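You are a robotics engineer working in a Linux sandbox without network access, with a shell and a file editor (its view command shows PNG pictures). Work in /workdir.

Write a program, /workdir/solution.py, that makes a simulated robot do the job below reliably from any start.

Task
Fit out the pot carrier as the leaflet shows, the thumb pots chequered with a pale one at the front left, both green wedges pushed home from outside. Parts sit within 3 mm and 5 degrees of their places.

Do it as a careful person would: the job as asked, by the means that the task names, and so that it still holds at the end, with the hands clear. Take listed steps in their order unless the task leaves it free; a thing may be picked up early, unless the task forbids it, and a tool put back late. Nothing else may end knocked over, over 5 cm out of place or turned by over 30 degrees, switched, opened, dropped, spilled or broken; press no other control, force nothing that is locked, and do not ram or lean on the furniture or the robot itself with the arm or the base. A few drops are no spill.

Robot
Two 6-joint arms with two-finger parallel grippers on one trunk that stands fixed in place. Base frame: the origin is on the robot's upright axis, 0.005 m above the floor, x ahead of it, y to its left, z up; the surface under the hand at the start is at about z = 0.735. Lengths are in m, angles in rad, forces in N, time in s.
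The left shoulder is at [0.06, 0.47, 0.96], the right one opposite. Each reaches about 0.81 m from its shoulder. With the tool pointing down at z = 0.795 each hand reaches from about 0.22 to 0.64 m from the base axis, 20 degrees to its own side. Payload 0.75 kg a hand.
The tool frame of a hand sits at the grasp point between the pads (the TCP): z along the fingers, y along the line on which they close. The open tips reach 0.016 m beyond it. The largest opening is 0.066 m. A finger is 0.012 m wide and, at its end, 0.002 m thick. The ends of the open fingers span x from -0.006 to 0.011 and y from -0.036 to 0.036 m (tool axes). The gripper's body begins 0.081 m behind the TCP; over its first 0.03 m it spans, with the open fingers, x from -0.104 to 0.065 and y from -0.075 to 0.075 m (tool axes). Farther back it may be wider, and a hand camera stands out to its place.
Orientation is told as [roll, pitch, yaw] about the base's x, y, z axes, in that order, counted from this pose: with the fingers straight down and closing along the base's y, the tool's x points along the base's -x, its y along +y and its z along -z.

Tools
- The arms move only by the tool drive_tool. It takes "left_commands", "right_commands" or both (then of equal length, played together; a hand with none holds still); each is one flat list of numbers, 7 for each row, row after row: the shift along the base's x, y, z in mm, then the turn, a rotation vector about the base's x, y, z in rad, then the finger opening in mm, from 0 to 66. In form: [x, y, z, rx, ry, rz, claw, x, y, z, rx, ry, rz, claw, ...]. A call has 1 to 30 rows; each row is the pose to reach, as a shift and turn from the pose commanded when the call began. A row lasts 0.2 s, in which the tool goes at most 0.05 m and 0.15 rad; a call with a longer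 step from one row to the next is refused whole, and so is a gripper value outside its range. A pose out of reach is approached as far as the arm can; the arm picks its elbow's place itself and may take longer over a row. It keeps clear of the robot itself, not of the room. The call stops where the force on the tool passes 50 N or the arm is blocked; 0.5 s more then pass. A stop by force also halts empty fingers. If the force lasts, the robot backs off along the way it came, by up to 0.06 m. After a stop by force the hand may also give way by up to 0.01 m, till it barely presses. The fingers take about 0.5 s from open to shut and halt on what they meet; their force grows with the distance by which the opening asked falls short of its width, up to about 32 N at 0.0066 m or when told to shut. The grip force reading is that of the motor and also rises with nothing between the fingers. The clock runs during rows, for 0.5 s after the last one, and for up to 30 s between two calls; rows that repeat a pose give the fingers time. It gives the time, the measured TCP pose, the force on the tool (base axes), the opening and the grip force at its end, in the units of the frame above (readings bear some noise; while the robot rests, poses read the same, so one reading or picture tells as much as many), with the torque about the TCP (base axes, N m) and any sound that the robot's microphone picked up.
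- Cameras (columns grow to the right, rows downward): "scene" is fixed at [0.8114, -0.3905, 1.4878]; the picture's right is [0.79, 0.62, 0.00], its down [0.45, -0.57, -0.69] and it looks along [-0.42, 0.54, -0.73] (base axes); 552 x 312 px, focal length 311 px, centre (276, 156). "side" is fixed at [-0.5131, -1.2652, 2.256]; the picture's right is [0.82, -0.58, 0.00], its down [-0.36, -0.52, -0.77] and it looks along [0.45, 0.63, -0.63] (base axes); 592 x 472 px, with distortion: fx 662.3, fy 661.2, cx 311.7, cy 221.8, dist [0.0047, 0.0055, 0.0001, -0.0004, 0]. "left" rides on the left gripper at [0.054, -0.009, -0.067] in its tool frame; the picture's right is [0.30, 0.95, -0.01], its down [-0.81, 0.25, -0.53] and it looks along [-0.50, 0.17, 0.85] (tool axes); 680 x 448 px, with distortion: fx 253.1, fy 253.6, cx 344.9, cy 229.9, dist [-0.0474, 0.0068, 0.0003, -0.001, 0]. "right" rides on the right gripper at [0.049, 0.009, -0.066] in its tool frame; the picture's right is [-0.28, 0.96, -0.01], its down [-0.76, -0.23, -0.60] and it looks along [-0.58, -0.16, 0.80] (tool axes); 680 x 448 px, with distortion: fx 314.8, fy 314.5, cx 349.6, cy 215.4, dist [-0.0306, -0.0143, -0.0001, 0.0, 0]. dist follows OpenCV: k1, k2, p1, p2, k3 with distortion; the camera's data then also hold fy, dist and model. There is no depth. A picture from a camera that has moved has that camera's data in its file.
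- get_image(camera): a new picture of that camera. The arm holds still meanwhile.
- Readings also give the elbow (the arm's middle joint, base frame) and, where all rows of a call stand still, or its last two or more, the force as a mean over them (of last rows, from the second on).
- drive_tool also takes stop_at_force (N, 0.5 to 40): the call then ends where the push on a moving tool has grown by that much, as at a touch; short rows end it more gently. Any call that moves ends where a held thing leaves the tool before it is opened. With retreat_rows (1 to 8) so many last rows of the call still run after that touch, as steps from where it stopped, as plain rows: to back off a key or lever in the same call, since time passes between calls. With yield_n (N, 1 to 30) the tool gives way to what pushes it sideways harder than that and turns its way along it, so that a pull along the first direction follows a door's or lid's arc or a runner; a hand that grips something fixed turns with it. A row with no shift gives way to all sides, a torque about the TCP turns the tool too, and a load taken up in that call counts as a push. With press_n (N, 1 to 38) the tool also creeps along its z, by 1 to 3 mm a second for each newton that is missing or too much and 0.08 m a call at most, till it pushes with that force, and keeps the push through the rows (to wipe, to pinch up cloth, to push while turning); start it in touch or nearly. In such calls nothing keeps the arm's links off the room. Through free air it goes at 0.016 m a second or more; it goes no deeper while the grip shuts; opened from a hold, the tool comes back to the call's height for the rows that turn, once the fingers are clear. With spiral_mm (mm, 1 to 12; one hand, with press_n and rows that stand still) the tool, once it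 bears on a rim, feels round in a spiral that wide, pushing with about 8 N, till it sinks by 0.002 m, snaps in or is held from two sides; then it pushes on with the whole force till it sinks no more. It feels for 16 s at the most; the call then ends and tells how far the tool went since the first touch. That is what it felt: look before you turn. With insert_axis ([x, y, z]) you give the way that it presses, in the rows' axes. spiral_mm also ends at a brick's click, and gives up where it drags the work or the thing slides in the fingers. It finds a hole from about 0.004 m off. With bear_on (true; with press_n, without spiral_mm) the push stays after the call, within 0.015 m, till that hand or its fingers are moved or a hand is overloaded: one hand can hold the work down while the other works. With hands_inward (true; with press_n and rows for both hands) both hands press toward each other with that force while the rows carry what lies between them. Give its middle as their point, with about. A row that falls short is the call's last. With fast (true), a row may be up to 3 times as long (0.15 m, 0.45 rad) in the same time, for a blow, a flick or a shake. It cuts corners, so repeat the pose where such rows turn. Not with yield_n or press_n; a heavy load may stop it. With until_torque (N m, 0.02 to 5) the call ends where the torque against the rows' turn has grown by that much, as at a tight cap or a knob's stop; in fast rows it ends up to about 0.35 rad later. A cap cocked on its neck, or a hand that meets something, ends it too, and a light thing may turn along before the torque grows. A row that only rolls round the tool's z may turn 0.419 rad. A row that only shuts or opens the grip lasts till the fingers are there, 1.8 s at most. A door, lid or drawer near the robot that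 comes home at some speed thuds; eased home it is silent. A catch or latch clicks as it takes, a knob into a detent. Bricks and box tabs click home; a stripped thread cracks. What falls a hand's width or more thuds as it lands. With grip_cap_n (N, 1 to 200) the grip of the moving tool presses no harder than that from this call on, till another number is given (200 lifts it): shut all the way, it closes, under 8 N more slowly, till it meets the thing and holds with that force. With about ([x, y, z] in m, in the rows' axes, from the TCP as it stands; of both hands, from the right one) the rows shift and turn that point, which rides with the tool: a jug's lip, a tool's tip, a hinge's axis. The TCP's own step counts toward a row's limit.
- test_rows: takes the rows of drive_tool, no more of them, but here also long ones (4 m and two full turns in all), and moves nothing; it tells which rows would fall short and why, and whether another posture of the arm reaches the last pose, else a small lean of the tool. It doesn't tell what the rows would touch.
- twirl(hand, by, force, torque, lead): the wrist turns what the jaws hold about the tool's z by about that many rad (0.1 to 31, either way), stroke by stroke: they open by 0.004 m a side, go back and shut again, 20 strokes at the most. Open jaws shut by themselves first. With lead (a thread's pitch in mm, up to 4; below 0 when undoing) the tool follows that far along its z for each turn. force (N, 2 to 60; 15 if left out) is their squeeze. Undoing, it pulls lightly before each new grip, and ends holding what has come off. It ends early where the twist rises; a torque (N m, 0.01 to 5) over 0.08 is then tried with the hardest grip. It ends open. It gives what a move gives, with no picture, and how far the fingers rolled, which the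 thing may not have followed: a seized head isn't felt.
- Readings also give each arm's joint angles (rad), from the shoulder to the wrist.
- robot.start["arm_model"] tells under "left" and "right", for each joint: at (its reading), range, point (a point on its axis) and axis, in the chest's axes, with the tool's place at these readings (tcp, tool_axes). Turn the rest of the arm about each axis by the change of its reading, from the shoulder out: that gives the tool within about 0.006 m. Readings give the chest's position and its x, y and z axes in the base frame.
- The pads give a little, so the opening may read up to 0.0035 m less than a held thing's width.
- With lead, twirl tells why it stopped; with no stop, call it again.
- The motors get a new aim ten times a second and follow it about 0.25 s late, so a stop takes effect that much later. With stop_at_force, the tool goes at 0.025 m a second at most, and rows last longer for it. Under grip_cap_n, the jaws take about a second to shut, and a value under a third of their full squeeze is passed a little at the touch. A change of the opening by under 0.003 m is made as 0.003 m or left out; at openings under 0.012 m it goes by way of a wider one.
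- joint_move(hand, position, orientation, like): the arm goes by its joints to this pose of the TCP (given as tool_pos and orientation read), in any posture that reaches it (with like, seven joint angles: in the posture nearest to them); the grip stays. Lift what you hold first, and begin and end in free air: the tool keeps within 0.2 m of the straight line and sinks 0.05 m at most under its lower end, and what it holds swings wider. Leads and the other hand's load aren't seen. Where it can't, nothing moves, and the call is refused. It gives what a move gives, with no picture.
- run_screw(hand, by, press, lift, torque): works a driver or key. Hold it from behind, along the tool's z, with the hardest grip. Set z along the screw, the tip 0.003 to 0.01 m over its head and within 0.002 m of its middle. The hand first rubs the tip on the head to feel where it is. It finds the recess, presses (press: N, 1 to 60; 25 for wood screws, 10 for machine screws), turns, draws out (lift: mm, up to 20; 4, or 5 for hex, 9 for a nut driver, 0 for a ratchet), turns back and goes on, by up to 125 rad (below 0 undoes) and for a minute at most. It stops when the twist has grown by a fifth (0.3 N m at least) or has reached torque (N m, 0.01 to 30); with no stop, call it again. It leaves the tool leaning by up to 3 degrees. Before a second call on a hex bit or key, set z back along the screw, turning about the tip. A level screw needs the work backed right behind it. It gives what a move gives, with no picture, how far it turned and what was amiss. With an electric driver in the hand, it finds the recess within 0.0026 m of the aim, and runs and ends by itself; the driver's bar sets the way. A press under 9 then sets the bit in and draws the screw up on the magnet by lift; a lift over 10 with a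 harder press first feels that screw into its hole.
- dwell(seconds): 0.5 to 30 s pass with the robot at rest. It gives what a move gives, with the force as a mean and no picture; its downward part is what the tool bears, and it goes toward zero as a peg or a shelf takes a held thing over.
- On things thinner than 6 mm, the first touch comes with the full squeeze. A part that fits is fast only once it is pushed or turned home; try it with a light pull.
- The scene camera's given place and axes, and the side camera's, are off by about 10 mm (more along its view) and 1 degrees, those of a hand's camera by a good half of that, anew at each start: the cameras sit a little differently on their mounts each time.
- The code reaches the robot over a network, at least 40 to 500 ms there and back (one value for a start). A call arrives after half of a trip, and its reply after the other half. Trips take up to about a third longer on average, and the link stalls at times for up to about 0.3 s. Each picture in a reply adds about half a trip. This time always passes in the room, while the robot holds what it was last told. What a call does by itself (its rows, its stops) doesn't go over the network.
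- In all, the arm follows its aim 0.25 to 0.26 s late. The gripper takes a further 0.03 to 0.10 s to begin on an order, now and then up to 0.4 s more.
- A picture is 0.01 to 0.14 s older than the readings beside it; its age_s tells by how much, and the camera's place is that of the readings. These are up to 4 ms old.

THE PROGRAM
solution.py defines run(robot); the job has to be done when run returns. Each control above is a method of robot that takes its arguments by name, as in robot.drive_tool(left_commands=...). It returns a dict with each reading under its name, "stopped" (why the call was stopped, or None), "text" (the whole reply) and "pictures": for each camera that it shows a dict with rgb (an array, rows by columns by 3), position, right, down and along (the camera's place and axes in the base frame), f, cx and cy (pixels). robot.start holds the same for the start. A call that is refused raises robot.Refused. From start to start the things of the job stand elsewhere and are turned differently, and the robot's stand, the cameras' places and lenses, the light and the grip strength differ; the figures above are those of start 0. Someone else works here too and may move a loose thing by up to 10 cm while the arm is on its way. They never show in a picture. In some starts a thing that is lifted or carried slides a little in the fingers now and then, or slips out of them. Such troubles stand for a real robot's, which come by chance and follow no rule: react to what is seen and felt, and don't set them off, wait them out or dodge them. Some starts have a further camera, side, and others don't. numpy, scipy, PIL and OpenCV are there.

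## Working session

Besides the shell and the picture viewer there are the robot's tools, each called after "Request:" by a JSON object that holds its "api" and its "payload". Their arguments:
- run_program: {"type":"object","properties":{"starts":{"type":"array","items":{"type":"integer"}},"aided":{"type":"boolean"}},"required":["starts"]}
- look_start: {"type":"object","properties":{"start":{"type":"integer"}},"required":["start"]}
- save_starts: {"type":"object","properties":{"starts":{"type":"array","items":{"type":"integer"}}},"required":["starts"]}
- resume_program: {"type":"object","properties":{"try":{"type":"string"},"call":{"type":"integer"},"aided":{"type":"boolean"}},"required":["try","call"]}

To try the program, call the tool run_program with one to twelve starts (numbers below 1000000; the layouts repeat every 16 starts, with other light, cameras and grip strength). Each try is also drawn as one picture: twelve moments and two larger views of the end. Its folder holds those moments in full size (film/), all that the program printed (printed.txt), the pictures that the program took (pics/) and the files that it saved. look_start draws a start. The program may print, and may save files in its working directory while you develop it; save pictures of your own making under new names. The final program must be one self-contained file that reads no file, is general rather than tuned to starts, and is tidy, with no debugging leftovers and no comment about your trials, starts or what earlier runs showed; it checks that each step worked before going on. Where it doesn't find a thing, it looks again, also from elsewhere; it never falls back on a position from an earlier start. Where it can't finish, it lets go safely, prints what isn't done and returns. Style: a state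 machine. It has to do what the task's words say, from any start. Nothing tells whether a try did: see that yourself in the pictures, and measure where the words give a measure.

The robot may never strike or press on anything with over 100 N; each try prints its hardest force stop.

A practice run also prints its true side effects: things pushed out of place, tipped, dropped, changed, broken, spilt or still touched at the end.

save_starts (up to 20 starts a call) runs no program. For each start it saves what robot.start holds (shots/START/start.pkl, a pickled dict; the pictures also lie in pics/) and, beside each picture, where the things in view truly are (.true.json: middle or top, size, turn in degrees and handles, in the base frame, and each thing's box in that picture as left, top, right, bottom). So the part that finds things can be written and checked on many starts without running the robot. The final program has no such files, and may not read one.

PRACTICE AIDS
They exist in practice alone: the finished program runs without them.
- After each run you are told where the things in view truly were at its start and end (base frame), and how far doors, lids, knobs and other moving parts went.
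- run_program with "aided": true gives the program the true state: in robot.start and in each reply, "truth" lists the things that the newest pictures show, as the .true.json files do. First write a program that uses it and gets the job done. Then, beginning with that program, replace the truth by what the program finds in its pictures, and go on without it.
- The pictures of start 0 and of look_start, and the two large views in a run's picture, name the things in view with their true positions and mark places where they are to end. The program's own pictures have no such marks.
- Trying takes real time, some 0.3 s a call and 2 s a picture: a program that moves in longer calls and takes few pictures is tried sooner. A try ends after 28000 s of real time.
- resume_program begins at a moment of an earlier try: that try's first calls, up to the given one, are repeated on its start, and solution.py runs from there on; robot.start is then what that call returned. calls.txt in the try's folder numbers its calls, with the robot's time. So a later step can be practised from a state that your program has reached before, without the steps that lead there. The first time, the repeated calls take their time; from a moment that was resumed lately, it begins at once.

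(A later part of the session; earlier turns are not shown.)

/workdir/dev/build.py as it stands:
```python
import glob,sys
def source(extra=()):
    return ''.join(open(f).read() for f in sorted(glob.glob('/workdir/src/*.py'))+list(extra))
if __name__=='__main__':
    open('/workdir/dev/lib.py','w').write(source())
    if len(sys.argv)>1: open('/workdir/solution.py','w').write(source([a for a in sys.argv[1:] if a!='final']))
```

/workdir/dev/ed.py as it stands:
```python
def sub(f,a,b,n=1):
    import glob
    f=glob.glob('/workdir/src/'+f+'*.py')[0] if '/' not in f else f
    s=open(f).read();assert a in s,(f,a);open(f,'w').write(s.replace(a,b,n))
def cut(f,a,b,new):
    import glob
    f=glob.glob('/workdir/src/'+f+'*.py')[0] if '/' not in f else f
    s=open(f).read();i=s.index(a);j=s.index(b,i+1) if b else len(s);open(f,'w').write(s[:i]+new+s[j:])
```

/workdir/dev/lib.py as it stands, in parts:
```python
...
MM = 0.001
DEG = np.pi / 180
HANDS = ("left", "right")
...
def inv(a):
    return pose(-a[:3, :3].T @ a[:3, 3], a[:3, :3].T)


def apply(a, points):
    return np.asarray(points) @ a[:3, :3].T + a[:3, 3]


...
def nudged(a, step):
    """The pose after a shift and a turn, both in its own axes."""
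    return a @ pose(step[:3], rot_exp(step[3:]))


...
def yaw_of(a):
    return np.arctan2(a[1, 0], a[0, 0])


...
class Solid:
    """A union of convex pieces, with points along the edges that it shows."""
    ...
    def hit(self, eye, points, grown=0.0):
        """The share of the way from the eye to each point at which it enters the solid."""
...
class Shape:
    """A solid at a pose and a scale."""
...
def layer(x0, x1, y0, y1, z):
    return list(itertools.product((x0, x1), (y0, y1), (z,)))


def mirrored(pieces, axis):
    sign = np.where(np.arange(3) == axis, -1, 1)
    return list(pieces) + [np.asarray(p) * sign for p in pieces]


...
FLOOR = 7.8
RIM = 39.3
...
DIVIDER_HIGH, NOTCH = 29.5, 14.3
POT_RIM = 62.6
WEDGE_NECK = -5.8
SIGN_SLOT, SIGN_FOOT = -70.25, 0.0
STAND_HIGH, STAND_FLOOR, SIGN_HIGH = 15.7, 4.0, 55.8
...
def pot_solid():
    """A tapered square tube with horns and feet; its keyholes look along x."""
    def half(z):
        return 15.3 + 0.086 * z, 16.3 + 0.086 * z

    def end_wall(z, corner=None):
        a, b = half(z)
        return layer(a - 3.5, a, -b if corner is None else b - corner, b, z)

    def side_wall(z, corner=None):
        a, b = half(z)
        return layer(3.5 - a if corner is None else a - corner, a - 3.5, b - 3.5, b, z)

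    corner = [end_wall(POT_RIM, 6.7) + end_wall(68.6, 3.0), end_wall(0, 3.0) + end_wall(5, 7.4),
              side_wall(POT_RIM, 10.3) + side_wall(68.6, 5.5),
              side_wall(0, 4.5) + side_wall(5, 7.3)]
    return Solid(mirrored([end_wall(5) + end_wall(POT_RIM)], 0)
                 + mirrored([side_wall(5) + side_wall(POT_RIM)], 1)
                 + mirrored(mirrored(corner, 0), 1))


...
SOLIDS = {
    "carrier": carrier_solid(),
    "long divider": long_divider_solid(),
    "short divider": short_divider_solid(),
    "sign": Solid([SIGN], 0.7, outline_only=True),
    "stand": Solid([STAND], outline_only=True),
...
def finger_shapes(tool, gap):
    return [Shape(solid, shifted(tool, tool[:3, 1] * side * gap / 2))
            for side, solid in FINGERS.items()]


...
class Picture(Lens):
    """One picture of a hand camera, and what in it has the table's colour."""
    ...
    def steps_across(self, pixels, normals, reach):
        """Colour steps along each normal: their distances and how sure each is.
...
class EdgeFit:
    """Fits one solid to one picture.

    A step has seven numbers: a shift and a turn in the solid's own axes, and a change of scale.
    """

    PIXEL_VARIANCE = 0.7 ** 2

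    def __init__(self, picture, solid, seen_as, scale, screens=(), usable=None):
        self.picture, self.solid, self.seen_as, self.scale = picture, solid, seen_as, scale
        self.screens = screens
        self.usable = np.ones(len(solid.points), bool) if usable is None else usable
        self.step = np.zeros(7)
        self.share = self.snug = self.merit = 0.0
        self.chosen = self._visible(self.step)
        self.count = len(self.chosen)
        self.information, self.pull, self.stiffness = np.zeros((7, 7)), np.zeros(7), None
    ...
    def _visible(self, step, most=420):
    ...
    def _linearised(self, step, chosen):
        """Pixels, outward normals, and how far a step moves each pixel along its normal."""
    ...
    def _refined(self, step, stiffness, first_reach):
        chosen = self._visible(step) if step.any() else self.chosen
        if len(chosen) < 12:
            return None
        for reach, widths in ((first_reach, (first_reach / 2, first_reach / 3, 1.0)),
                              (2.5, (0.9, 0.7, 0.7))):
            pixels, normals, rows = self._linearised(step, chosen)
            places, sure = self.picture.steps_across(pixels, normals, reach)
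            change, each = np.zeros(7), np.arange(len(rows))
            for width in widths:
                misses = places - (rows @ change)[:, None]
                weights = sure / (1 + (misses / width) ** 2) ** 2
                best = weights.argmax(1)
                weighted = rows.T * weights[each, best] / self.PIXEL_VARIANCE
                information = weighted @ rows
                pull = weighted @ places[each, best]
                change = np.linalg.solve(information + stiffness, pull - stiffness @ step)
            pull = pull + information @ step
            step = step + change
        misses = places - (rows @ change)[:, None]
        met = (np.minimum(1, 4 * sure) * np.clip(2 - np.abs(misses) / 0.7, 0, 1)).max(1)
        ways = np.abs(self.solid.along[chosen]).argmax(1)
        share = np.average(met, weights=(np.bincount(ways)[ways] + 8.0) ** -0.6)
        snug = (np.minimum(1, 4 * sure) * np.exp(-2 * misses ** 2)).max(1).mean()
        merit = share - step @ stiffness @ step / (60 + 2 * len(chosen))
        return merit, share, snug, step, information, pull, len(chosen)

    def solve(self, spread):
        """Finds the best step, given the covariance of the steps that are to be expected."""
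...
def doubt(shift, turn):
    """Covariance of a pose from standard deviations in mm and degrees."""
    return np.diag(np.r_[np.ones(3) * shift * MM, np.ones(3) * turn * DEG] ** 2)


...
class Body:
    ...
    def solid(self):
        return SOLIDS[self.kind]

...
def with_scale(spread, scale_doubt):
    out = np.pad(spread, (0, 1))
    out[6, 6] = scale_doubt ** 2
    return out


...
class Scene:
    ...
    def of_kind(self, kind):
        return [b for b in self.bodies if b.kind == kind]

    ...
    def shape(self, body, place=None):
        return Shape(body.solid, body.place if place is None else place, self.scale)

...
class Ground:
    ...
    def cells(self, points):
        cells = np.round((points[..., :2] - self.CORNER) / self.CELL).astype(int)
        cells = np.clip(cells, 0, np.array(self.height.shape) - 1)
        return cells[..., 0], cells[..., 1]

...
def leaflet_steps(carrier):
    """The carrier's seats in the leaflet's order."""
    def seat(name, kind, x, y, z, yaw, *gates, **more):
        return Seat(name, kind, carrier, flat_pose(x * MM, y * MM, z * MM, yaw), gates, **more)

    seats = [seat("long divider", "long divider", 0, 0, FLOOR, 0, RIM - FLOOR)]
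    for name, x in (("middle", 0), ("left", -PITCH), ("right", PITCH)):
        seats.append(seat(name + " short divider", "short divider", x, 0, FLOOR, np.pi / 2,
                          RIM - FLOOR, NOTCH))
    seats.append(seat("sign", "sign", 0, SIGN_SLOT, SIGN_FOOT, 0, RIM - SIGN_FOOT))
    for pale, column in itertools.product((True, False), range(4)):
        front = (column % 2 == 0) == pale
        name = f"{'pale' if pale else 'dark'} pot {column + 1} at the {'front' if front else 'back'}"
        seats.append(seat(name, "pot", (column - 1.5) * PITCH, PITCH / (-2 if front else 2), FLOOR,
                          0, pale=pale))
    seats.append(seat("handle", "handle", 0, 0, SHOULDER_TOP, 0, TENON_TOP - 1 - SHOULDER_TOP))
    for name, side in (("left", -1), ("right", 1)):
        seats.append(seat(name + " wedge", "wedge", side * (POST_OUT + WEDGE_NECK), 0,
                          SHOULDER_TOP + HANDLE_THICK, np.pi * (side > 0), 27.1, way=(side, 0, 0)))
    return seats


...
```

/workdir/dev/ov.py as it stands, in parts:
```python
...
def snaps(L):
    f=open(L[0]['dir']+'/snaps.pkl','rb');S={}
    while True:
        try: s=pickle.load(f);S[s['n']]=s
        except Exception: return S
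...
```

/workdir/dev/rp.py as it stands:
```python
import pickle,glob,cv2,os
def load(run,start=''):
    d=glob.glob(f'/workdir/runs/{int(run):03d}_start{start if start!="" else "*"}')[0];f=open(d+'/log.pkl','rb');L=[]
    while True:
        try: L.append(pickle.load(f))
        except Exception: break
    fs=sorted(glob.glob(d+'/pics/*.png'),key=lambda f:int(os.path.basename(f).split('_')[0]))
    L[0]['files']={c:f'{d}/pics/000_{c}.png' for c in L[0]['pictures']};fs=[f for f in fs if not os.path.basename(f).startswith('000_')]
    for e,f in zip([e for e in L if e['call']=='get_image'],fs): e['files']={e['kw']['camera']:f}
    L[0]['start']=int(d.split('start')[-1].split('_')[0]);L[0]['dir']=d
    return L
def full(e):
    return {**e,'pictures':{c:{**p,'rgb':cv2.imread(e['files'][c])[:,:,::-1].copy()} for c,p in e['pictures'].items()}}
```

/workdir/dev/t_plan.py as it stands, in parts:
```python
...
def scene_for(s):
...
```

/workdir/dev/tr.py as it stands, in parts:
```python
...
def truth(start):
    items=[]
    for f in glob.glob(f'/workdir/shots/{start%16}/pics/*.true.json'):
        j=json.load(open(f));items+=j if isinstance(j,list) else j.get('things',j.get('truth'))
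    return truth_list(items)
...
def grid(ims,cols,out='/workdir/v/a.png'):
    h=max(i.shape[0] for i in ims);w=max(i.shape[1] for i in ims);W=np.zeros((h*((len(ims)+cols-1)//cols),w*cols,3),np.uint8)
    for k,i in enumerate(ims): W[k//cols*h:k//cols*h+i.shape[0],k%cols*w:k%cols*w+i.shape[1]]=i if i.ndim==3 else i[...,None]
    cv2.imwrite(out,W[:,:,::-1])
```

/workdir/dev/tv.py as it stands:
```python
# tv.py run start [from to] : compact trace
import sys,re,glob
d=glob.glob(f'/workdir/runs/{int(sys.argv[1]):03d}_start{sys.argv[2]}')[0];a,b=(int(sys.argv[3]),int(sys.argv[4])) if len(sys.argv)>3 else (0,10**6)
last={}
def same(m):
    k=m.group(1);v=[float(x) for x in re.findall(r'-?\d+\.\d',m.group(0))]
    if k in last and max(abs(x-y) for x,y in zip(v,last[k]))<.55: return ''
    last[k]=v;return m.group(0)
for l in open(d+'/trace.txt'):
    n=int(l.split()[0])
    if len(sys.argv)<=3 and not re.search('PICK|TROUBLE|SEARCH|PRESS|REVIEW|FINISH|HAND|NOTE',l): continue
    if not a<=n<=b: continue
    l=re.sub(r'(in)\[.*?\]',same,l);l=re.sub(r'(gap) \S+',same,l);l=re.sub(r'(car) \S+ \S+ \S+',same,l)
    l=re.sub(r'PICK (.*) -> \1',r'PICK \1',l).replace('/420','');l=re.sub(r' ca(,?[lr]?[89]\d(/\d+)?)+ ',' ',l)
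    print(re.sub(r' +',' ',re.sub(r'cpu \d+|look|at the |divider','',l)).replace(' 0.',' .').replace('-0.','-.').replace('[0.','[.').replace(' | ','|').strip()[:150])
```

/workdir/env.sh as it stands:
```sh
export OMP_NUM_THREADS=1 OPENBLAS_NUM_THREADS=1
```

```bash
cd /workdir && cat dev/x_hop.py dev/t_plan.py dev/t_find.py dev/t_scenes.py dev/pot2.py; ls runs | tr '\n' ' '; du -sh runs; df -h . | tail -1
```

```text
def run(robot):
    import pickle
    scene = Scene(robot.start); arms = {h.name: Arm(robot, scene, h) for h in scene.hands.values()}
    arms['right'].park(); arm = arms['left']; ch = arm.chain; rnd = np.random.default_rng(1); out = []
    k = int(abs(robot.start['left_tool_pos'][0]) * 1e4) % 3
    P = [pose((0.42, 0.2, 0.97), rot_z(1.6) @ DOWN), pose((0.45, 0.2, 0.97), rot_y(-0.4) @ DOWN), pose((0.40, 0.3, 0.97), rot_z(-1.5) @ DOWN)]
    for pi in (0, 1):
        base = P[pi]; arm.follow(arm.line(arm.hand.place, shifted(base, UP * .03), 0.04)); arm.glide(base)
        for v in range(6):
            for rep in range(11):
                goal = nudged(base, np.r_[rnd.normal(0, 0.7 * MM, 3), rnd.normal(0, 0.2 * DEG, 3)])
                path = [shifted(goal, UP * h * MM) for h in (8, 8, 8, 8, 4, 0)]
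                Q = np.array([ch.joints(p) for p in path]); play = arm.play(Q[-1]); down = np.sign(Q[-1] - Q[0]) * (0, 1, 1, 0, 1, 0)
                push = np.array([-down, -down, down, down, down, down]) * play
                if v == 0: arm.follow(path[3:], touching=True)
                else:
                    d = np.zeros((6, 6))
                    if v == 2: d[:2] = (0.008, 0, 0, -0.016, 0, 0.016)
                    if v == 3: d[:2] = (0.008, 0, 0.012, 0.012, 0, 0.016)
                    if v == 4: d[:4] = np.outer((1, -.7, .45, -.25), (0.008, 0, 0.008, 0.008, 0, 0.008))
                    if v == 5: d[:2] = (0.016, 0, 0.02, -0.032, -0.02, 0.032); d[2] = d[1] / 3
                    arm.send([ch.tool(q) for q in Q + arm.lag + push + d])
                out.append((pi, v, goal, arm.hand.read))
    pickle.dump(out, open('hop.pkl', 'wb'))
    for pi in (0, 1):
        for v in range(6):
            E = np.array([np.r_[(apply(r, (0, 0, .04)) - apply(g, (0, 0, .04))) @ rot_z(ch.joints(g)[0]) / MM, offset(g, r)[3:] / DEG] for p, w, g, r in out if (p, w) == (pi, v)])[1:]
            print(pi, v, E.std(0).round(2))
from tr import *
def scene_for(s):
    import os
    if os.path.exists(f'/tmp/scene{s}.pkl'): sc=pickle.load(open(f'/tmp/scene{s}.pkl','rb'));sc.trunk=Shape(TRUNK,pose((0,0,.96)));sc.ground.find_wall();return sc
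    sc=Scene(pickle.load(open(f'/workdir/shots/{s}/start.pkl','rb')));TL,sc.scale=truth(s);sc.table.local[2,3]=[t for t in TL if t[0]=='carrier'][0][1][2,3]
    for k,T,n in TL:
        if T[2,3]<sc.table_z+.002: T[2,3]=sc.table_z
        sc.add(k,T,doubt(1,1)).shades=[float(n[0]=='p')]
    g=sc.ground;g.wall[3]=-.64;g.height[(g.spots[...,0]>.2)&(g.spots[...,1]<.64)&(g.spots[...,1]>-.3)]=0
    return sc
if __name__=='__main__':
  for s in map(int,sys.argv[1:]):
    sc=scene_for(s);C=sc.of_kind('carrier')[0];t=time.time();o='';sh=[np.median(b.shades) for b in sc.of_kind('pot')];mid=(max(sh)+min(sh))/2
    for seat in leaflet_steps(C):
        parts=[b for b in sc.of_kind(seat.kind) if b.parent is not C and (seat.pale is None or seat.pale==(np.median(b.shades)>mid))]
        o+=' '+seat.kind[:2]+':'
        if not parts: parts=[sc.add(seat.kind,flat_pose(.26,.3,sc.table_z,0),doubt(1,1))];o+='?'
        for k in range(3):
            c,m=plan_move(sc,parts,seat)
            if m is None: o+='NONE(%d)'%len(Planner(sc,parts[0]).picks);sc.put(parts[0],C,seat.places(sc.scale)[0],doubt(1,1));break
            o+='%s%.0f/%.0f%s'%(m.hand.name[0].upper(),c,np.arccos(-m.grip.local[2,2])/DEG,'s%.0f'%abs(m.slack/DEG) if m.slack else '')
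            sc.put(m.part,m.seat.parent,m.seat.places(sc.scale)[m.twin],doubt(1,1))
            if m.seat is seat: break
            o+='>'
    print('#',s,'%.0fs'%(time.time()-t),o,flush=True)
from t_car import *
def report(sc,s,verbose=True):
    TL,scale=truth(s);C=[t for t in TL if t[0]=='carrier'][0][1];X=C@inv(sc.of_kind('carrier')[0].place);used=set()
    print('scale %.3f/%.3f'%(sc.scale,scale),end=' ')
    for k,T,name in TL:
        b=min(sc.of_kind(k),key=lambda b:np.linalg.norm((X@b.place-T)[:3,3]),default=None)
        d=np.linalg.norm((X@b.place-T)[:2,3])*1000 if b else 999;a=wrap(yaw_of(X@b.place)-yaw_of(T),2*np.pi if k in('carrier','wedge') else np.pi)/DEG if b else 0
        if d<12: used.add(b)
        if d>8 or abs(a)>3: print('BAD',name,T[:2,3].round(2),'%.0f %.0f'%(d,a),end='; ')
        elif k=='pot' and verbose: print('%s%.2f/%.0f'%(name[0],np.median(b.shades or [9]),b.keyhole_vote),end=' ')
    for b in sc.bodies:
        if b not in used and not (b.kind=='wedge' and len([u for u in used if u.kind=='wedge'])): print("EXTRA",b.kind,b.place[:3,3].round(2),'%.0f'%(yaw_of(b.place)/DEG),b.sightings,end='; ')
    print()
if __name__=='__main__':
  for run,s in SETS:
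    if s in (4,9,12) or (sys.argv[1:] and str(s) not in sys.argv[1:]): continue
    sc,P=pictures(run,s);t=time.time()
    find_carrier(sc,P);print('#',s,[h.calibrations for h in sc.hands.values()],end=' ')
    for k,n in COUNTS.items():
        for b in find_parts(sc,P,k.replace('sign','sign in stand'),n,[(np.eye(3),PERIODS.get(k,np.pi))]): b.kind=k
    print('%.0fs'%(time.time()-t),end=' ');report(sc,s,0)
# builds scenes from survey pictures and pickles them
from t_find import *
for run,s in SETS:
    if s in (4,9,12) or (sys.argv[1:] and str(s) not in sys.argv[1:]): continue
    sc,P=pictures(run,s);find_carrier(sc,P)
    for k,n in COUNTS.items():
        for b in find_parts(sc,P,k.replace('sign','sign in stand'),n,[(np.eye(3),PERIODS.get(k,np.pi))]):
            if k=='sign': b.kind='stand';sc.add('sign',shifted(b.place,UP*.004),AT_REST['sign'])
    sc.ground=Ground(.57)
    for p in P: sc.recall(p);sc.ground.take_in(p,sc.table_z)
    sc.ground.find_wall()
    for x in sc.shapes(): sc.ground.account_for(x)
    print(s,len(sc.bodies),sc.ground.wall.round(3));pickle.dump(sc,open(f'/tmp/scene{s}.pkl','wb'))
from tr import *
import rp,re
from ov import snaps
def build(a0,b0,t,w,rim,top,e1,e2,s1,s2):
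    h=lambda z:(a0+t*(z-62.6),b0+t*(z-62.6))
    def ew(z,c=None): a,b=h(z);return layer(a-w,a,-b if c is None else b-c,b,z)
    def sw(z,c=None): a,b=h(z);return layer(w-a if c is None else a-c,a-w,b-w,b,z)
    c=[ew(rim,e1)+ew(top,e2),ew(0,3.)+ew(5,7.4),sw(rim,s1)+sw(top,s2),sw(0,4.5)+sw(5,7.3)]
    return Solid(mirrored([ew(5)+ew(rim)],0)+mirrored([sw(5)+sw(rim)],1)+mirrored(mirrored(c,0),1))
for st in map(int,sys.argv[1:]):
    par=np.array([20.68,21.68,.086,3.53,62.6,68.6,6.7,3.0,10.3,5.57]);L=rp.load(10,st);S=snaps(L);E={e['n']:e for e in L};V=[];P=[]
    T=open(L[0]['dir']+'/trace.txt').read()
    for blk in re.findall(r'CHECK.*?CHOOSE',T,re.S):
        ns=[int(n) for n in re.findall(r'(\d+)   look [^!\n]*po\d',blk)]
        if len(ns)<3 or len(V)>100: continue
        s=S[ns[-1]];C=s['bodies'][0][1];loc=[(k,inv(C)@B,seen) for k,B,seen in s['bodies']]
        pots=[i for i,(k,B,seen) in enumerate(loc) if k=='pot' and seen and abs(B[0,3])<.11 and abs(B[1,3])<.05 and B[2,3]<.009];ids={}
        for i in pots: B=loc[i][1];ids[i]=len(P);P.append(flat_pose(B[0,3],B[1,3],FLOOR*MM*s['scale'],yaw_of(B)))
        for n in ns:
            c=E[n]['kw']['camera'];p=Picture(rp.full(E[n])['pictures'][c]);G,g=S[n]['hands'][c];X=inv(S[n]['camera'])@S[n]['bodies'][0][1]
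            scr=lambda i:[(x,.6*MM) for x in finger_shapes(inv(S[n]['camera'])@G,g)]+[(Shape(SOLIDS[k],X@B,s['scale']),0) for j,(k,B,_) in enumerate(loc) if j!=i]
            for i in pots: V.append((p,X,ids[i],scr(i),s['scale']))
    for reach in (4,3,2,2):
        So=build(*par);D=[(build(*(par+np.eye(10)[k]*1e-5)).points-So.points)/1e-5 for k in range(10)];N=10+3*len(P);H=np.diag(np.r_[np.ones(10),np.ones(N-10)*10]);g=np.zeros(N);q=[]
        for p,X,i,scr,sc in V:
            f=EdgeFit(p,So,X@P[i],sc,scr)
            if f.count<60: continue
            px,nm,rows=f._linearised(np.zeros(7),f.chosen);pl,su=p.steps_across(px,nm,reach);w=su/(1+(pl/(reach*.4))**2)**2;b=w.argmax(1);k=np.arange(len(b));w,d=w[k,b],pl[k,b]
            J=np.c_[np.array([(rows[:,:3]*x[f.chosen]).sum(1)*sc for x in D]).T,rows[:,[0,1,5]]];ix=np.r_[:10,10+3*i:13+3*i];H[np.ix_(ix,ix)]+=J.T@(J*w[:,None]);g[ix]+=J.T@(w*d);q.append(np.mean((abs(d)<.7)&(w>.1)))
        x=np.linalg.solve(H,g);par+=x[:10];P=[nudged(B,np.array([x[10+3*i],x[11+3*i],0,0,0,x[12+3*i]])) for i,B in enumerate(P)];print(np.mean(q).round(3),end=' ')
    print(st,len(V),round(sc,4),round(truth(st)[1],4),par.round(3))
002_start0 003_start0 004_start0 006_start1 006_start2 006_start3 007_start10 007_start11 007_start12 007_start13 007_start14 007_start15 007_start4 007_start5 007_start6 007_start7 007_start8 007_start9 008_start11 008_start15 008_start2 009_start0 010_start16 010_start18 010_start27 010_start29 010_start31 011_start27 1.8G	runs
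/dev/vda        252G  4.5G   77G   6% /
```

```bash
cd /workdir && ls runs/010_start16 | grep -v scene; ls runs/010_start16/film | head -20; cat dev/t_car.py; ls /tmp/scene*.pkl | tr '\n' ' '
```

```text
calls.txt
film
film.png
log.pkl
pics
printed.txt
snaps.pkl
solution.py
trace.txt
00_0s.png
01_77s.png
02_119s.png
03_197s.png
04_281s.png
05_446s.png
06_619s.png
07_908s.png
08_1062s.png
09_1317s.png
10_1541s.png
11_1823s.png
from tr import *
import rp
SETS=[(6,s) for s in (1,2,3)]+[(7,s) for s in range(4,16)]
def pictures(run,s):
    L=rp.load(run,s);st=rp.full(L[0]);sc=Scene(st);P=[]
    for n,h in sc.hands.items():
        p=sc.take_in(h,st['pictures'][n]);sc.see_fingers(p);h.table_hue=p.table_hue;P.append(p)
    for e in L[1:]:
        if e['call']=='get_image': n=e['kw']['camera'];P.append(sc.take_in(sc.hands[n],rp.full(e)['pictures'][n]))
        elif e['n']<30:
            for n,h in sc.hands.items(): sc.set_reading(h,read_pose(e,n))
    for p in P: sc.ground.take_in(p,sc.table_z)
    return sc,P
if __name__=='__main__':
  ims=[]
  for run,s in SETS:
    sc,P=pictures(run,s);T=[t for t in truth(s)[0] if t[0]=='carrier'][0][1];t=time.time();out=''
    for p in P[2:5]:
        p.explained=covered(p,[x for x,_ in sc.screens(p)])
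        F=[]
        for pl in Search(sc,[p],'carrier',np.eye(3),6).best(3,np.pi):
            f=sc.edge_fit(p,'carrier',pl).solve(np.diag(np.r_[8e-3,8e-3,10e-3,.04,.04,.04,.02]**2));F.append((f.share,f.count,pl,f))
        out+=' | '+' '.join('%.2f/%d:%.0f,%.0f'%(a,c,np.linalg.norm((pl-T)[:2,3])*1000,wrap(yaw_of(pl)-yaw_of(T),np.pi)/DEG) for a,c,pl,f in F)
    print(s,'%.1f'%(time.time()-t),out)
    p=P[min(6,len(P)-1)];m=np.dstack([p.stuff['wood'],p.stuff['green']+.4*p.table,p.stuff['black']]);ims.append(cv2.resize(np.hstack([draw(p,[]),(m[::-1,::-1].clip(0,1)*255).astype(np.uint8)]),None,fx=.42,fy=.42,interpolation=3))
  grid(ims,3)
/tmp/scene1.pkl /tmp/scene10.pkl /tmp/scene11.pkl /tmp/scene13.pkl /tmp/scene14.pkl /tmp/scene15.pkl /tmp/scene2.pkl /tmp/scene3.pkl /tmp/scene5.pkl /tmp/scene6.pkl /tmp/scene7.pkl /tmp/scene8.pkl 
```

View /workdir/shots/1/pics/000_scene.png

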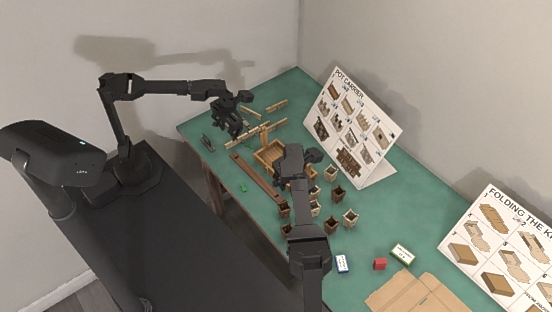

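```bash
cd /workdir && . env.sh && cp -r src /tmp/src_010 && cd dev && cat > /tmp/e1.py <<'E'
from ed import *
sub('b_','POT_RIM = 62.6','POT_RIM, POT_HIGH, POT_WALL = 61.35, 67.6, 3.73')
sub('b_','SIGN_SLOT, SIGN_FOOT = -70.25, 0.0','SIGN_SLOT = -70.25')
sub('g_','SIGN_SLOT, SIGN_FOOT, 0, RIM - SIGN_FOOT','SIGN_SLOT, FLOOR, 0, RIM - FLOOR')
cut('b_','    def half(z):','    return Solid(mirrored([end_wall(5)','''    def half(z):
        return 15.7 + 0.083 * z, 16.32 + 0.083 * z

    def end_wall(z, corner=None):
        a, b = half(z)
        return layer(a - POT_WALL, a, -b if corner is None else b - corner, b, z)

    def side_wall(z, corner=None):
        a, b = np.subtract(half(z), (POT_WALL, 0))
        return layer(-a if corner is None else a + POT_WALL - corner, a, b - POT_WALL, b, z)

    corner = [end_wall(POT_RIM, 6.2) + end_wall(POT_HIGH, 2.67), end_wall(0, 3) + end_wall(5, 7.4),
              side_wall(POT_RIM, 10.65) + side_wall(POT_HIGH, 6.8),
              side_wall(0, 4.7) + side_wall(5, 7.3)]
''')
E
python3 /tmp/e1.py 2>&1 || PYTHONPATH=. python3 /tmp/e1.py; python3 build.py; python3 tv.py 10 16 | grep -m3 "dark pot"; python3 tv.py 10 16 1000 1060 | head -40
```

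```text
Traceback (most recent call last):
  File "/tmp/e1.py", line 1, in <module>
    from ed import *
ModuleNotFoundError: No module named 'ed'
895 PICK dark pot 1 back -> table right at [ .406 -.126 .733] x 0 tilt 0 slack 0 open 65
918 PICK dark pot 1 back left at [ .363 -.059 .733] x 0 tilt 20 slack 0 open 66
955 PICK dark pot 1 back left at [.502 .239 .74 ] x 0 tilt 20 slack 0 open 52
1002 r po81/367 tool[-37.5 7.1 -109.7|-2.5 1.9 .8]
1004 r po72 tool[-8.4 1.0 -28.4|-.2 -.3 -.4]
1006 moved po [-.1 -.1 .3] [-.1 .3 -.2]
1006 r po72 tool[1.9 -.9 .2|-.0 -.4 .0]
1008 r po74 tool[.6 .8 .8|-.0 -.3 -.0]
1011 r po69 [-83.7 -157.1 38.6|-.6 1.1 -29.1] in[-1.0 -.1 -1.8|.8 .0 -.0] gap 39.7
1011 CARRY
1013 moved po [ .4 -.1 -.3] [ . -. .7]
1013 r po76 [2.0 -3.2 184.1|-.0 .5 .6] in[-1.3 -.3 -1.4|.6 -.0 -.7] car 476.8 149.4 -87.2
1015 r po69 [-1.7 2.8 19.9|.1 .4 .2]
1015 FIT
1017 r po70 [-2.2 2.2 3.8|.3 .5 -.0]
1017 feed
1019 r po69 [-.2 .7 -.2|.1 .0 -.2]
1019 RELEASE
1022 CHECK
1023 r po71 [.9 .9 -.8|.1 -.1 .8]
1023 CHOOSE
1023 PICK dark pot 2 front left at [ .299 -.03 .733] x 0 tilt 0 slack 0 open 65
1026 l po83/383 tool[-2.4 3.0 -121.3|-1.7 -.5 .1]
1028 l po70 tool[-1.3 3.1 -27.3|-.6 -.3 -.5]
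1030 l po68 tool[-.1 -.9 -30.1|.3 .0 -.3]
1032 moved po [ .2 -.4 -.2] [.5 . .4]
1032 l po66 tool[-.0 .3 .3|.2 -.7 .4]
1035 l po70 [-199.4 155.4 28.4|.2 -.5 27.9] in[.2 -.1 -.5|-.3 .6 -.2] gap 38.8
1035 CARRY
1037 l po65 [-1.4 -1.6 175.3|-.3 .7 .3]
1039 l po63 [-1.1 1.5 48.5|-.2 .3 -.2]
1039 FIT
1041 l po62 [-.3 1.2 5.3|-.2 .0 -.3]
1041 feed
1043 l po61 [2.0 2.6 -2.2|.4 -.4 -.0]
1045 l po62 [1.4 1.3 1.4|.1 -.2 -.1]
1047 l po60 [.9 .8 3.4|.2 -.3 -.1]
1047 feed
1049 l po60 [1.9 1.7 -2.1|.6 -.5 -.1]
1051 l po60 [.7 .4 3.3|.1 -.2 -.1]
1051 feed
1053 l po60 [.2 -.0 -.5|.1 -.0 -.1]
1053 RELEASE
```

```bash
cd /workdir && echo 'export PYTHONPATH=/workdir/dev' >> env.sh && . env.sh && cd dev && cat > t_met.py <<'E'
# share of matched points by class (outline / self-occluding / crease), per kind
from tr import *
import rp,collections
from ov import snaps
def cases(run,st,every=4):
    L=rp.load(run,st);S=snaps(L);E={e['n']:e for e in L};hue={c:Picture(p).table_hue for c,p in rp.full(L[0])['pictures'].items() if c in HANDS}
    for n in sorted(S)[::every]:
        s=S[n]
        if not any(b[2] for b in s['bodies']): continue
        c=E[n]['kw']['camera'];p=Picture(rp.full(E[n])['pictures'][c],hue[c]);B=inv(s['camera'])
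        sh=[Shape(SOLIDS[k],B@T,s['scale']) for k,T,_ in s['bodies']];fi=[(x,.6*MM) for T,g in s['hands'].values() for x in finger_shapes(B@T,g)]
        for (k,T,seen),me in zip(s['bodies'],sh):
            if seen: yield n,k,p,me,[(x,0) for x in sh if x is not me]+fi
if __name__=='__main__':
  R=collections.defaultdict(list)
  for st in map(int,sys.argv[2:]):
    for n,k,p,me,scr in cases(sys.argv[1],st,5):
        f=EdgeFit(p,me.solid,me.place,me.scale,scr).solve(with_scale(doubt(.8,.5),.002))
        if f.count<40: continue
        ch=f._visible(f.step);px,nm,rows=f._linearised(f.step,ch);pl,su=p.steps_across(px,nm,2.5);met=(np.minimum(1,4*su)*np.clip(2-abs(pl)/.7,0,1)).max(1)
        So=me.solid;eye=inv(nudged(me.place,f.step[:6]))[:3,3]/me.scale;lift=So.points[ch]+So.outward[ch]*.1*MM;d=(So.hit(eye,lift)-1)*np.linalg.norm(lift-eye,axis=1)
        cl=np.where(d>1,0,np.where(d>.002,1,np.where(So.hollow[ch],3,2)));near=np.linalg.norm(me.middle)<.16
        R[k,near].append(np.c_[cl,met,np.minimum(1,4*su).max(1)])
  for key in sorted(R):
    a=np.concatenate(R[key]);print(key,len(R[key]),' | '.join('%.0f%% met %.2f any %.2f'%(100*np.mean(a[:,0]==c),*(a[a[:,0]==c,1:].mean(0) if (a[:,0]==c).any() else (0,0))) for c in range(4)))
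E
time python3 t_met.py 10 16 18
```

```text
Traceback (most recent call last):
  File "/workdir/dev/t_met.py", line 2, in <module>
    from tr import *
  File "/workdir/dev/tr.py", line 4, in <module>
    from lib import *
  File "/workdir/dev/lib.py", line 13, in <module>
    import cv2
ModuleNotFoundError: No module named 'cv2'

real	0m0.075s
user	0m0.062s
sys	0m0.013s
```

```bash
cd /workdir && sed -i '$d' env.sh && echo 'export PYTHONPATH=/workdir/dev:$PYTHONPATH' >> env.sh && . env.sh && cd dev && time python3 t_met.py 10 16 18
```

```text
('carrier', np.False_) 122 36% met 0.91 any 0.98 | 20% met 0.88 any 0.97 | 35% met 0.88 any 0.96 | 10% met 0.76 any 0.93
('carrier', np.True_) 93 31% met 0.95 any 0.98 | 17% met 0.86 any 0.94 | 31% met 0.92 any 0.97 | 22% met 0.83 any 0.93
('handle', np.False_) 36 66% met 0.95 any 0.99 | 7% met 0.97 any 1.00 | 26% met 0.98 any 1.00 | 2% met 0.74 any 0.93
('handle', np.True_) 5 84% met 0.91 any 0.98 | 9% met 0.92 any 0.98 | 7% met 0.99 any 0.99 | 0% met 0.78 any 1.00
('long divider', np.False_) 43 61% met 0.92 any 0.98 | 8% met 0.90 any 0.97 | 30% met 0.94 any 0.99 | 1% met 0.76 any 0.98
('long divider', np.True_) 7 62% met 0.81 any 0.87 | 3% met 0.71 any 0.93 | 31% met 0.82 any 0.92 | 4% met 0.72 any 0.88
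('pot', np.False_) 138 41% met 0.89 any 0.97 | 11% met 0.94 any 0.99 | 35% met 0.90 any 0.98 | 13% met 0.75 any 0.91
('pot', np.True_) 75 41% met 0.75 any 0.93 | 13% met 0.79 any 0.97 | 33% met 0.70 any 0.93 | 13% met 0.60 any 0.81
('short divider', np.False_) 111 67% met 0.91 any 0.96 | 3% met 0.96 any 1.00 | 30% met 0.94 any 0.98 | 0% met 0.00 any 0.00
('short divider', np.True_) 25 69% met 0.88 any 0.93 | 1% met 0.79 any 0.83 | 30% met 0.89 any 0.95 | 0% met 0.00 any 0.00
('sign', np.False_) 29 100% met 0.95 any 0.99 | 0% met 0.00 any 0.00 | 0% met 0.00 any 0.00 | 0% met 0.00 any 0.00
('sign', np.True_) 20 100% met 0.86 any 0.91 | 0% met 0.00 any 0.00 | 0% met 0.00 any 0.00 | 0% met 0.00 any 0.00
('stand', np.False_) 6 100% met 0.97 any 0.99 | 0% met 0.00 any 0.00 | 0% met 0.00 any 0.00 | 0% met 0.00 any 0.00
('stand', np.True_) 1 100% met 0.93 any 0.96 | 0% met 0.00 any 0.00 | 0% met 0.00 any 0.00 | 0% met 0.00 any 0.00
('wedge', np.False_) 30 57% met 0.92 any 0.98 | 3% met 0.87 any 0.98 | 38% met 0.84 any 0.94 | 2% met 0.80 any 0.94
('wedge', np.True_) 22 63% met 0.87 any 0.93 | 1% met 0.91 any 1.00 | 34% met 0.83 any 0.90 | 1% met 0.34 any 0.62
real	0m35.699s
user	0m34.954s
sys	0m0.433s
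```

```bash
cd /workdir && . env.sh && cd dev && cat > t_met2.py <<'E'
from t_met import *
ims=[];want=set(map(int,sys.argv[4].split(',')))
for n,k,p,me,scr in cases(sys.argv[1],sys.argv[2],1):
    if n in want and k==sys.argv[3] and np.linalg.norm(me.middle)<.16:
        want.discard(n)
        f=EdgeFit(p,me.solid,me.place,me.scale,scr).solve(with_scale(doubt(.8,.5),.002));ch=f._visible(f.step);px,nm,rows=f._linearised(f.step,ch);pl,su=p.steps_across(px,nm,2.5);met=(np.minimum(1,4*su)*np.clip(2-abs(pl)/.7,0,1)).max(1)
        z=3;im=cv2.resize(((p.colour/255)**.6*255).astype(np.uint8),None,fx=z,fy=z,interpolation=cv2.INTER_CUBIC);im0=im.copy()
        for u,m in zip(px,met): cv2.circle(im,tuple(int(round(x)) for x in (u+.5)*z-.5),1,(0,255,0) if m>.5 else (255,0,0),-1)
        x,y=np.maximum(((px.min(0)+px.max(0))/2*z-300).astype(int),0);ims+=[i[y:y+600,x:x+600][::-1,::-1] for i in (im,)];print(n,f.share,f.step*1000)
    if not want: break
grid(ims,2)
E
python3 t_met2.py 10 16 pot 1008,1032
```

```text
1008 0.7709867932702532 [-0.16188857  0.12713036  1.33786828 -1.78459211 -1.123096   -2.26062187  1.00861563]
1032 0.699677637446542 [ 0.03917976 -0.06992002  1.16333276 -8.16410811 -1.12185259 -5.56506516  0.89398374]
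```

View /workdir/v/a.png

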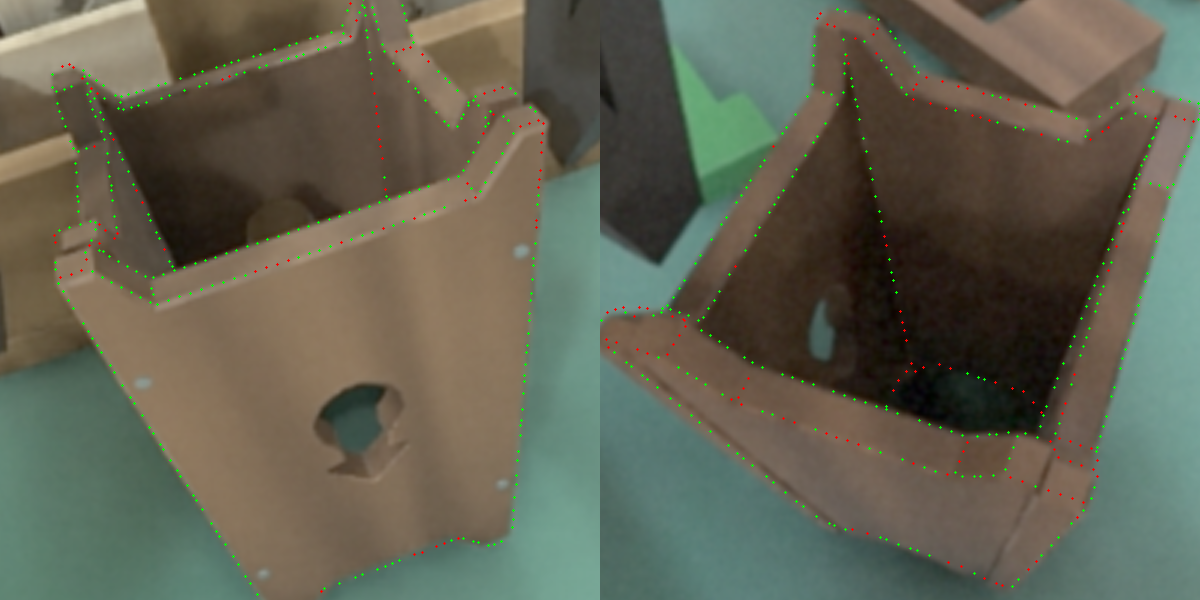

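```bash
cd /workdir && . env.sh && cd dev && cat > /tmp/e1.py <<'E'
from ed import *
sub('c_','''            change, each = np.zeros(7), np.arange(len(rows))
''','''            blur = np.hypot(1, self.BEVEL * np.linalg.norm(rows[:, :3], axis=1, keepdims=True))
            places, rows = places / blur, rows / blur
            change, each = np.zeros(7), np.arange(len(rows))
''')
sub('c_','''    PIXEL_VARIANCE = 0.7 ** 2
''','''    PIXEL_VARIANCE = 0.7 ** 2
    BEVEL = 0.3 * MM
''')
E
python3 /tmp/e1.py; python3 build.py;  python3 t_met2.py 10 16 pot 1008,1032; (python3 t_find.py 1 2 3 5 6 7 > /tmp/a.txt & python3 t_find.py 8 10 11 13 14 15 > /tmp/b.txt; wait; cat /tmp/a.txt /tmp/b.txt)
```

```text
1008 0.8836405265139079 [-0.19198895  0.09800648  1.23790641 -1.34525398  0.24058184 -4.78721524  0.95369419]
1032 0.7929644128910566 [ 0.01634163 -0.09339465  1.19135922 -8.65849862 -0.7471967  -5.28358209  0.91248555]
# 1 [7, 4] 21s scale 0.954/0.955 
# 2 [6, 5] 23s scale 0.982/0.984 
# 3 [6, 5] 20s scale 0.994/0.996 
# 5 [4, 5] 18s scale 0.995/1.002 BAD locking wedge [0.32 0.18] 999 0; 
# 6 [6, 2] 22s scale 0.956/0.958 
# 7 [6, 5] 18s scale 0.927/0.928 
# 8 [6, 5] 24s scale 0.974/0.976 
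# 10 [3, 5] 20s scale 0.984/0.990 
# 11 [7, 5] 23s scale 1.000/1.002 
# 13 [6, 5] 21s scale 0.975/0.976 
# 14 [7, 5] 20s scale 0.973/0.976 
# 15 [7, 5] 21s scale 0.929/0.931 
```

```bash
cd /workdir && . env.sh && cd dev && mkdir -p ../scenes && cp /tmp/scene*.pkl ../scenes/ && sed -i "s#/tmp/scene#/workdir/scenes/scene#g" t_plan.py t_scenes.py && cat > all_plan.sh <<'E'
python3 t_plan.py 0 1 2 3 4 5 6 7 > /tmp/a.txt 2>&1 & python3 t_plan.py 8 9 10 11 12 13 14 15 > /tmp/b.txt 2>&1; wait; cat /tmp/a.txt /tmp/b.txt
E
sh all_plan.sh; python3 - <<'E'
from tr import *
for s in range(16):
    C=[t for t in truth(s)[0] if t[0]=='carrier'][0][1];print(s,C[:2,3].round(2),'%.0f'%(yaw_of(C)/DEG),end=' | ')
E
```

```text
# 0 24s  lo:L0/0 sh:L1/10 sh:L3/20 sh:L3/30s10 si:L0/20 po:L1/20 po:L4/30 po:L5/20s20 po:R4/0>L0/20 po:R6/0>L3/20 po:R4/20>L0/0 po:R5/30>L1/0 po:R6/20>L2/30 ha:L4/0 we:L3/20 we:?L6/30
# 1 14s  lo:L1/10 sh:L1/10 sh:L6/20s20 sh:L3/30 si:L1/30 po:R5/20>L1/20 po:L5/30s10 po:R6/30>L1/10 po:NONE(0) po:L7/10 po:L3/20 po:R7/10>L3/20 po:R7/40>L3/30 ha:L2/10 we:L4/20 we:NONE(18)
# 2 20s  lo:L0/0 sh:L0/10 sh:L8/20 sh:L6/20 si:L0/0 po:L2/20 po:L2/20 po:L3/20 po:R4/20>L1/20 po:L3/20 po:L0/0 po:L1/10 po:L3/20 ha:L0/0 we:L3/20 we:L4/0
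# 3 17s  lo:L0/0 sh:L0/0 sh:L5/20 sh:L9/20s10 si:L0/30 po:L0/20 po:L1/10 po:NONE(20) po:R8/10>L4/20 po:L3/20 po:L3/20 po:L4/20 po:R6/0>L3/20 ha:L0/0 we:L4/20 we:L3/10
# 4 20s  lo:L3/0s10 sh:L1/10 sh:L5/20 sh:L6/20 si:L0/10 po:R4/10>L0/20 po:L5/20s20 po:R5/30>L1/10 po:NONE(2) po:NONE(47) po:L2/0 po:R5/0>L2/20 po:R7/20>L3/20 ha:L2/30 we:L5/0 we:?L8/20>R5/30
# 5 25s  lo:L2/0 sh:L2/10s10 sh:L8/20s10 sh:NONE(0) si:L0/10 po:L1/20 po:L3/30 po:R4/0>L0/10 po:R6/20>L3/30 po:R7/0>L3/20 po:R4/0>L0/0 po:R5/10>L2/10 po:R6/20>L2/30 ha:L5/10s10 we:?L3/20 we:?L8/40
# 6 14s  lo:L11/20s7 sh:L0/10 sh:L2/20 sh:L6/20s20 si:L0/0 po:L3/30 po:R5/10>L1/20 po:R4/20>L0/30 po:R10/10>L5/30 po:L5/20 po:L4/40 po:R7/20>L3/30 po:R14/50s20>L4/40 ha:L1/20 we:L3/10 we:NONE(28)
# 7 26s  lo:L3/0s7 sh:L0/10 sh:L5/20 sh:L5/10>L2/30 si:L0/20 po:L3/30 po:L18/40s20 po:NONE(42) po:R8/20>L4/30 po:L4/20 po:L2/0 po:L2/10 po:R9/40>L4/30 ha:L8/10s10 we:L3/10 we:L6/30
# 8 25s  lo:L0/0 sh:L0/10 sh:L8/20s10 sh:L7/10>L3/20 si:L0/20 po:L0/20 po:L2/30 po:L11/50s20 po:NONE(37) po:L7/20 po:L10/40 po:R6/20>L1/0 po:R9/40>L3/20 ha:L7/30s20 we:L4/10 we:L8/0>L4/30
# 9 28s  lo:L1/20 sh:L0/10 sh:L3/20 sh:L2/30 si:L0/0 po:L3/60 po:R5/0>L1/20 po:R6/30>L0/30 po:R11/30>L5/30 po:L6/10 po:L3/30 po:R7/10>L4/30 po:R18/60s20>L3/30 ha:L4/10s10 we:L3/10 we:?L8/20>R5/30
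# 10 24s  lo:L0/0 sh:L0/10 sh:L10/0s20>L3/20 sh:L9/0s20>L1/30 si:L0/20 po:L3/40s10 po:L9/30s36 po:NONE(43) po:NONE(13) po:L3/20 po:L6/40 po:L5/30 po:R4/50 ha:L0/10 we:L3/0 we:R8/10>R4/40
# 11 21s  lo:L2/0 sh:L0/0 sh:L6/20 sh:L4/20s10 si:L1/10s7 po:L5/20 po:L2/20 po:R3/10>L0/0 po:R7/40>L1/20 po:L3/20 po:L0/0 po:L1/0 po:R6/30>L2/30 ha:L2/0 we:L3/10 we:L5/20
# 12 21s  lo:L5/0s7 sh:L0/0 sh:L1/30 sh:L5/30s20 si:L0/20 po:L3/20 po:L1/20 po:L1/40 po:R3/0>L0/20 po:L3/20 po:L4/30 po:R4/30>L0/0 po:R9/50s10>L2/30 ha:L1/0 we:L4/0 we:?L5/30
# 13 22s  lo:L3/0 sh:L0/10 sh:L2/20 sh:L2/30 si:L0/20 po:L3/10 po:L1/20 po:R4/20>L0/0 po:L6/30s20 po:L3/20 po:L6/30 po:R4/20>L0/0 po:R8/40>L2/30 ha:L3/0 we:L3/10 we:L5/20
# 14 16s  lo:L0/0 sh:L0/10 sh:L3/20 sh:L5/20s10 si:L0/20 po:L1/20 po:L4/30 po:L4/20 po:R5/20>L1/20 po:L3/20 po:L0/0 po:L4/40 po:NONE(0) ha:L0/0 we:L3/10 we:L11/40
# 15 22s  lo:L0/0 sh:L1/10 sh:L4/20 sh:L4/20s10 si:L0/20 po:L1/20 po:L6/30s10 po:R5/20>L1/20 po:R6/30>L1/20 po:L4/20 po:R6/10>L2/10 po:R5/0>L2/10 po:R5/30 ha:L1/0 we:L3/10 we:L5/30
0 [0.48 0.15] -90 | 1 [0.55 0.16] -91 | 2 [0.48 0.22] -118 | 3 [0.5  0.21] 77 | 4 [0.56 0.15] -109 | 5 [0.52 0.15] -98 | 6 [0.57 0.17] -71 | 7 [0.48 0.16] -91 | 8 [0.47 0.16] -103 | 9 [0.51 0.1 ] -89 | 10 [0.49 0.15] -85 | 11 [0.48 0.26] -79 | 12 [0.46 0.2 ] -80 | 13 [0.45 0.18] -90 | 14 [0.51 0.18] -80 | 15 [0.46 0.13] -94 | 
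```

```bash
cd /workdir && . env.sh && cd dev && cat > top.py <<'E'
from t_plan import *
def top(sc,label='',k=430):
    U=lambda p:np.int32(np.round(np.stack([(.72-np.asarray(p)[...,1])*k,(.85-np.asarray(p)[...,0])*k],-1)*16))
    im=np.full((int(.7*k),int(1.1*k),3),255,np.uint8);g=sc.ground;yy,xx=np.indices(im.shape[:2]);P=np.dstack([.85-yy/k,.72-xx/k])
    im[:]=(255-g.height[g.cells(P)]*500)[...,None];sh=[np.median(b.shades) for b in sc.of_kind('pot') if b.shades];mid=(max(sh)+min(sh))/2
    for h in sc.hands.values():
        for r in (.5,.59): cv2.circle(im,tuple(map(int,U(h.chain.shoulder))),int(r*k*16),(150,150,255),1,16,4)
    for b in sc.bodies:
        c={'pot':(230,180,60) if b.shades and np.median(b.shades)>mid else (90,40,0),'wedge':(0,160,0),'carrier':(200,0,0)}.get(b.kind,(0,0,160))
        for pc in b.solid.pieces: cv2.polylines(im,[cv2.convexHull(U(apply(b.place,pc*sc.scale)))],True,c,1,16,4)
    cv2.putText(im,str(label),(3,15),0,.6,(255,0,0),2);return im
if __name__=='__main__': grid([top(scene_for(int(s)),s) for s in sys.argv[1:]],3)
E
python3 top.py 1 3 4 5 6 7 8 10 14
```

```text
(no output)
```

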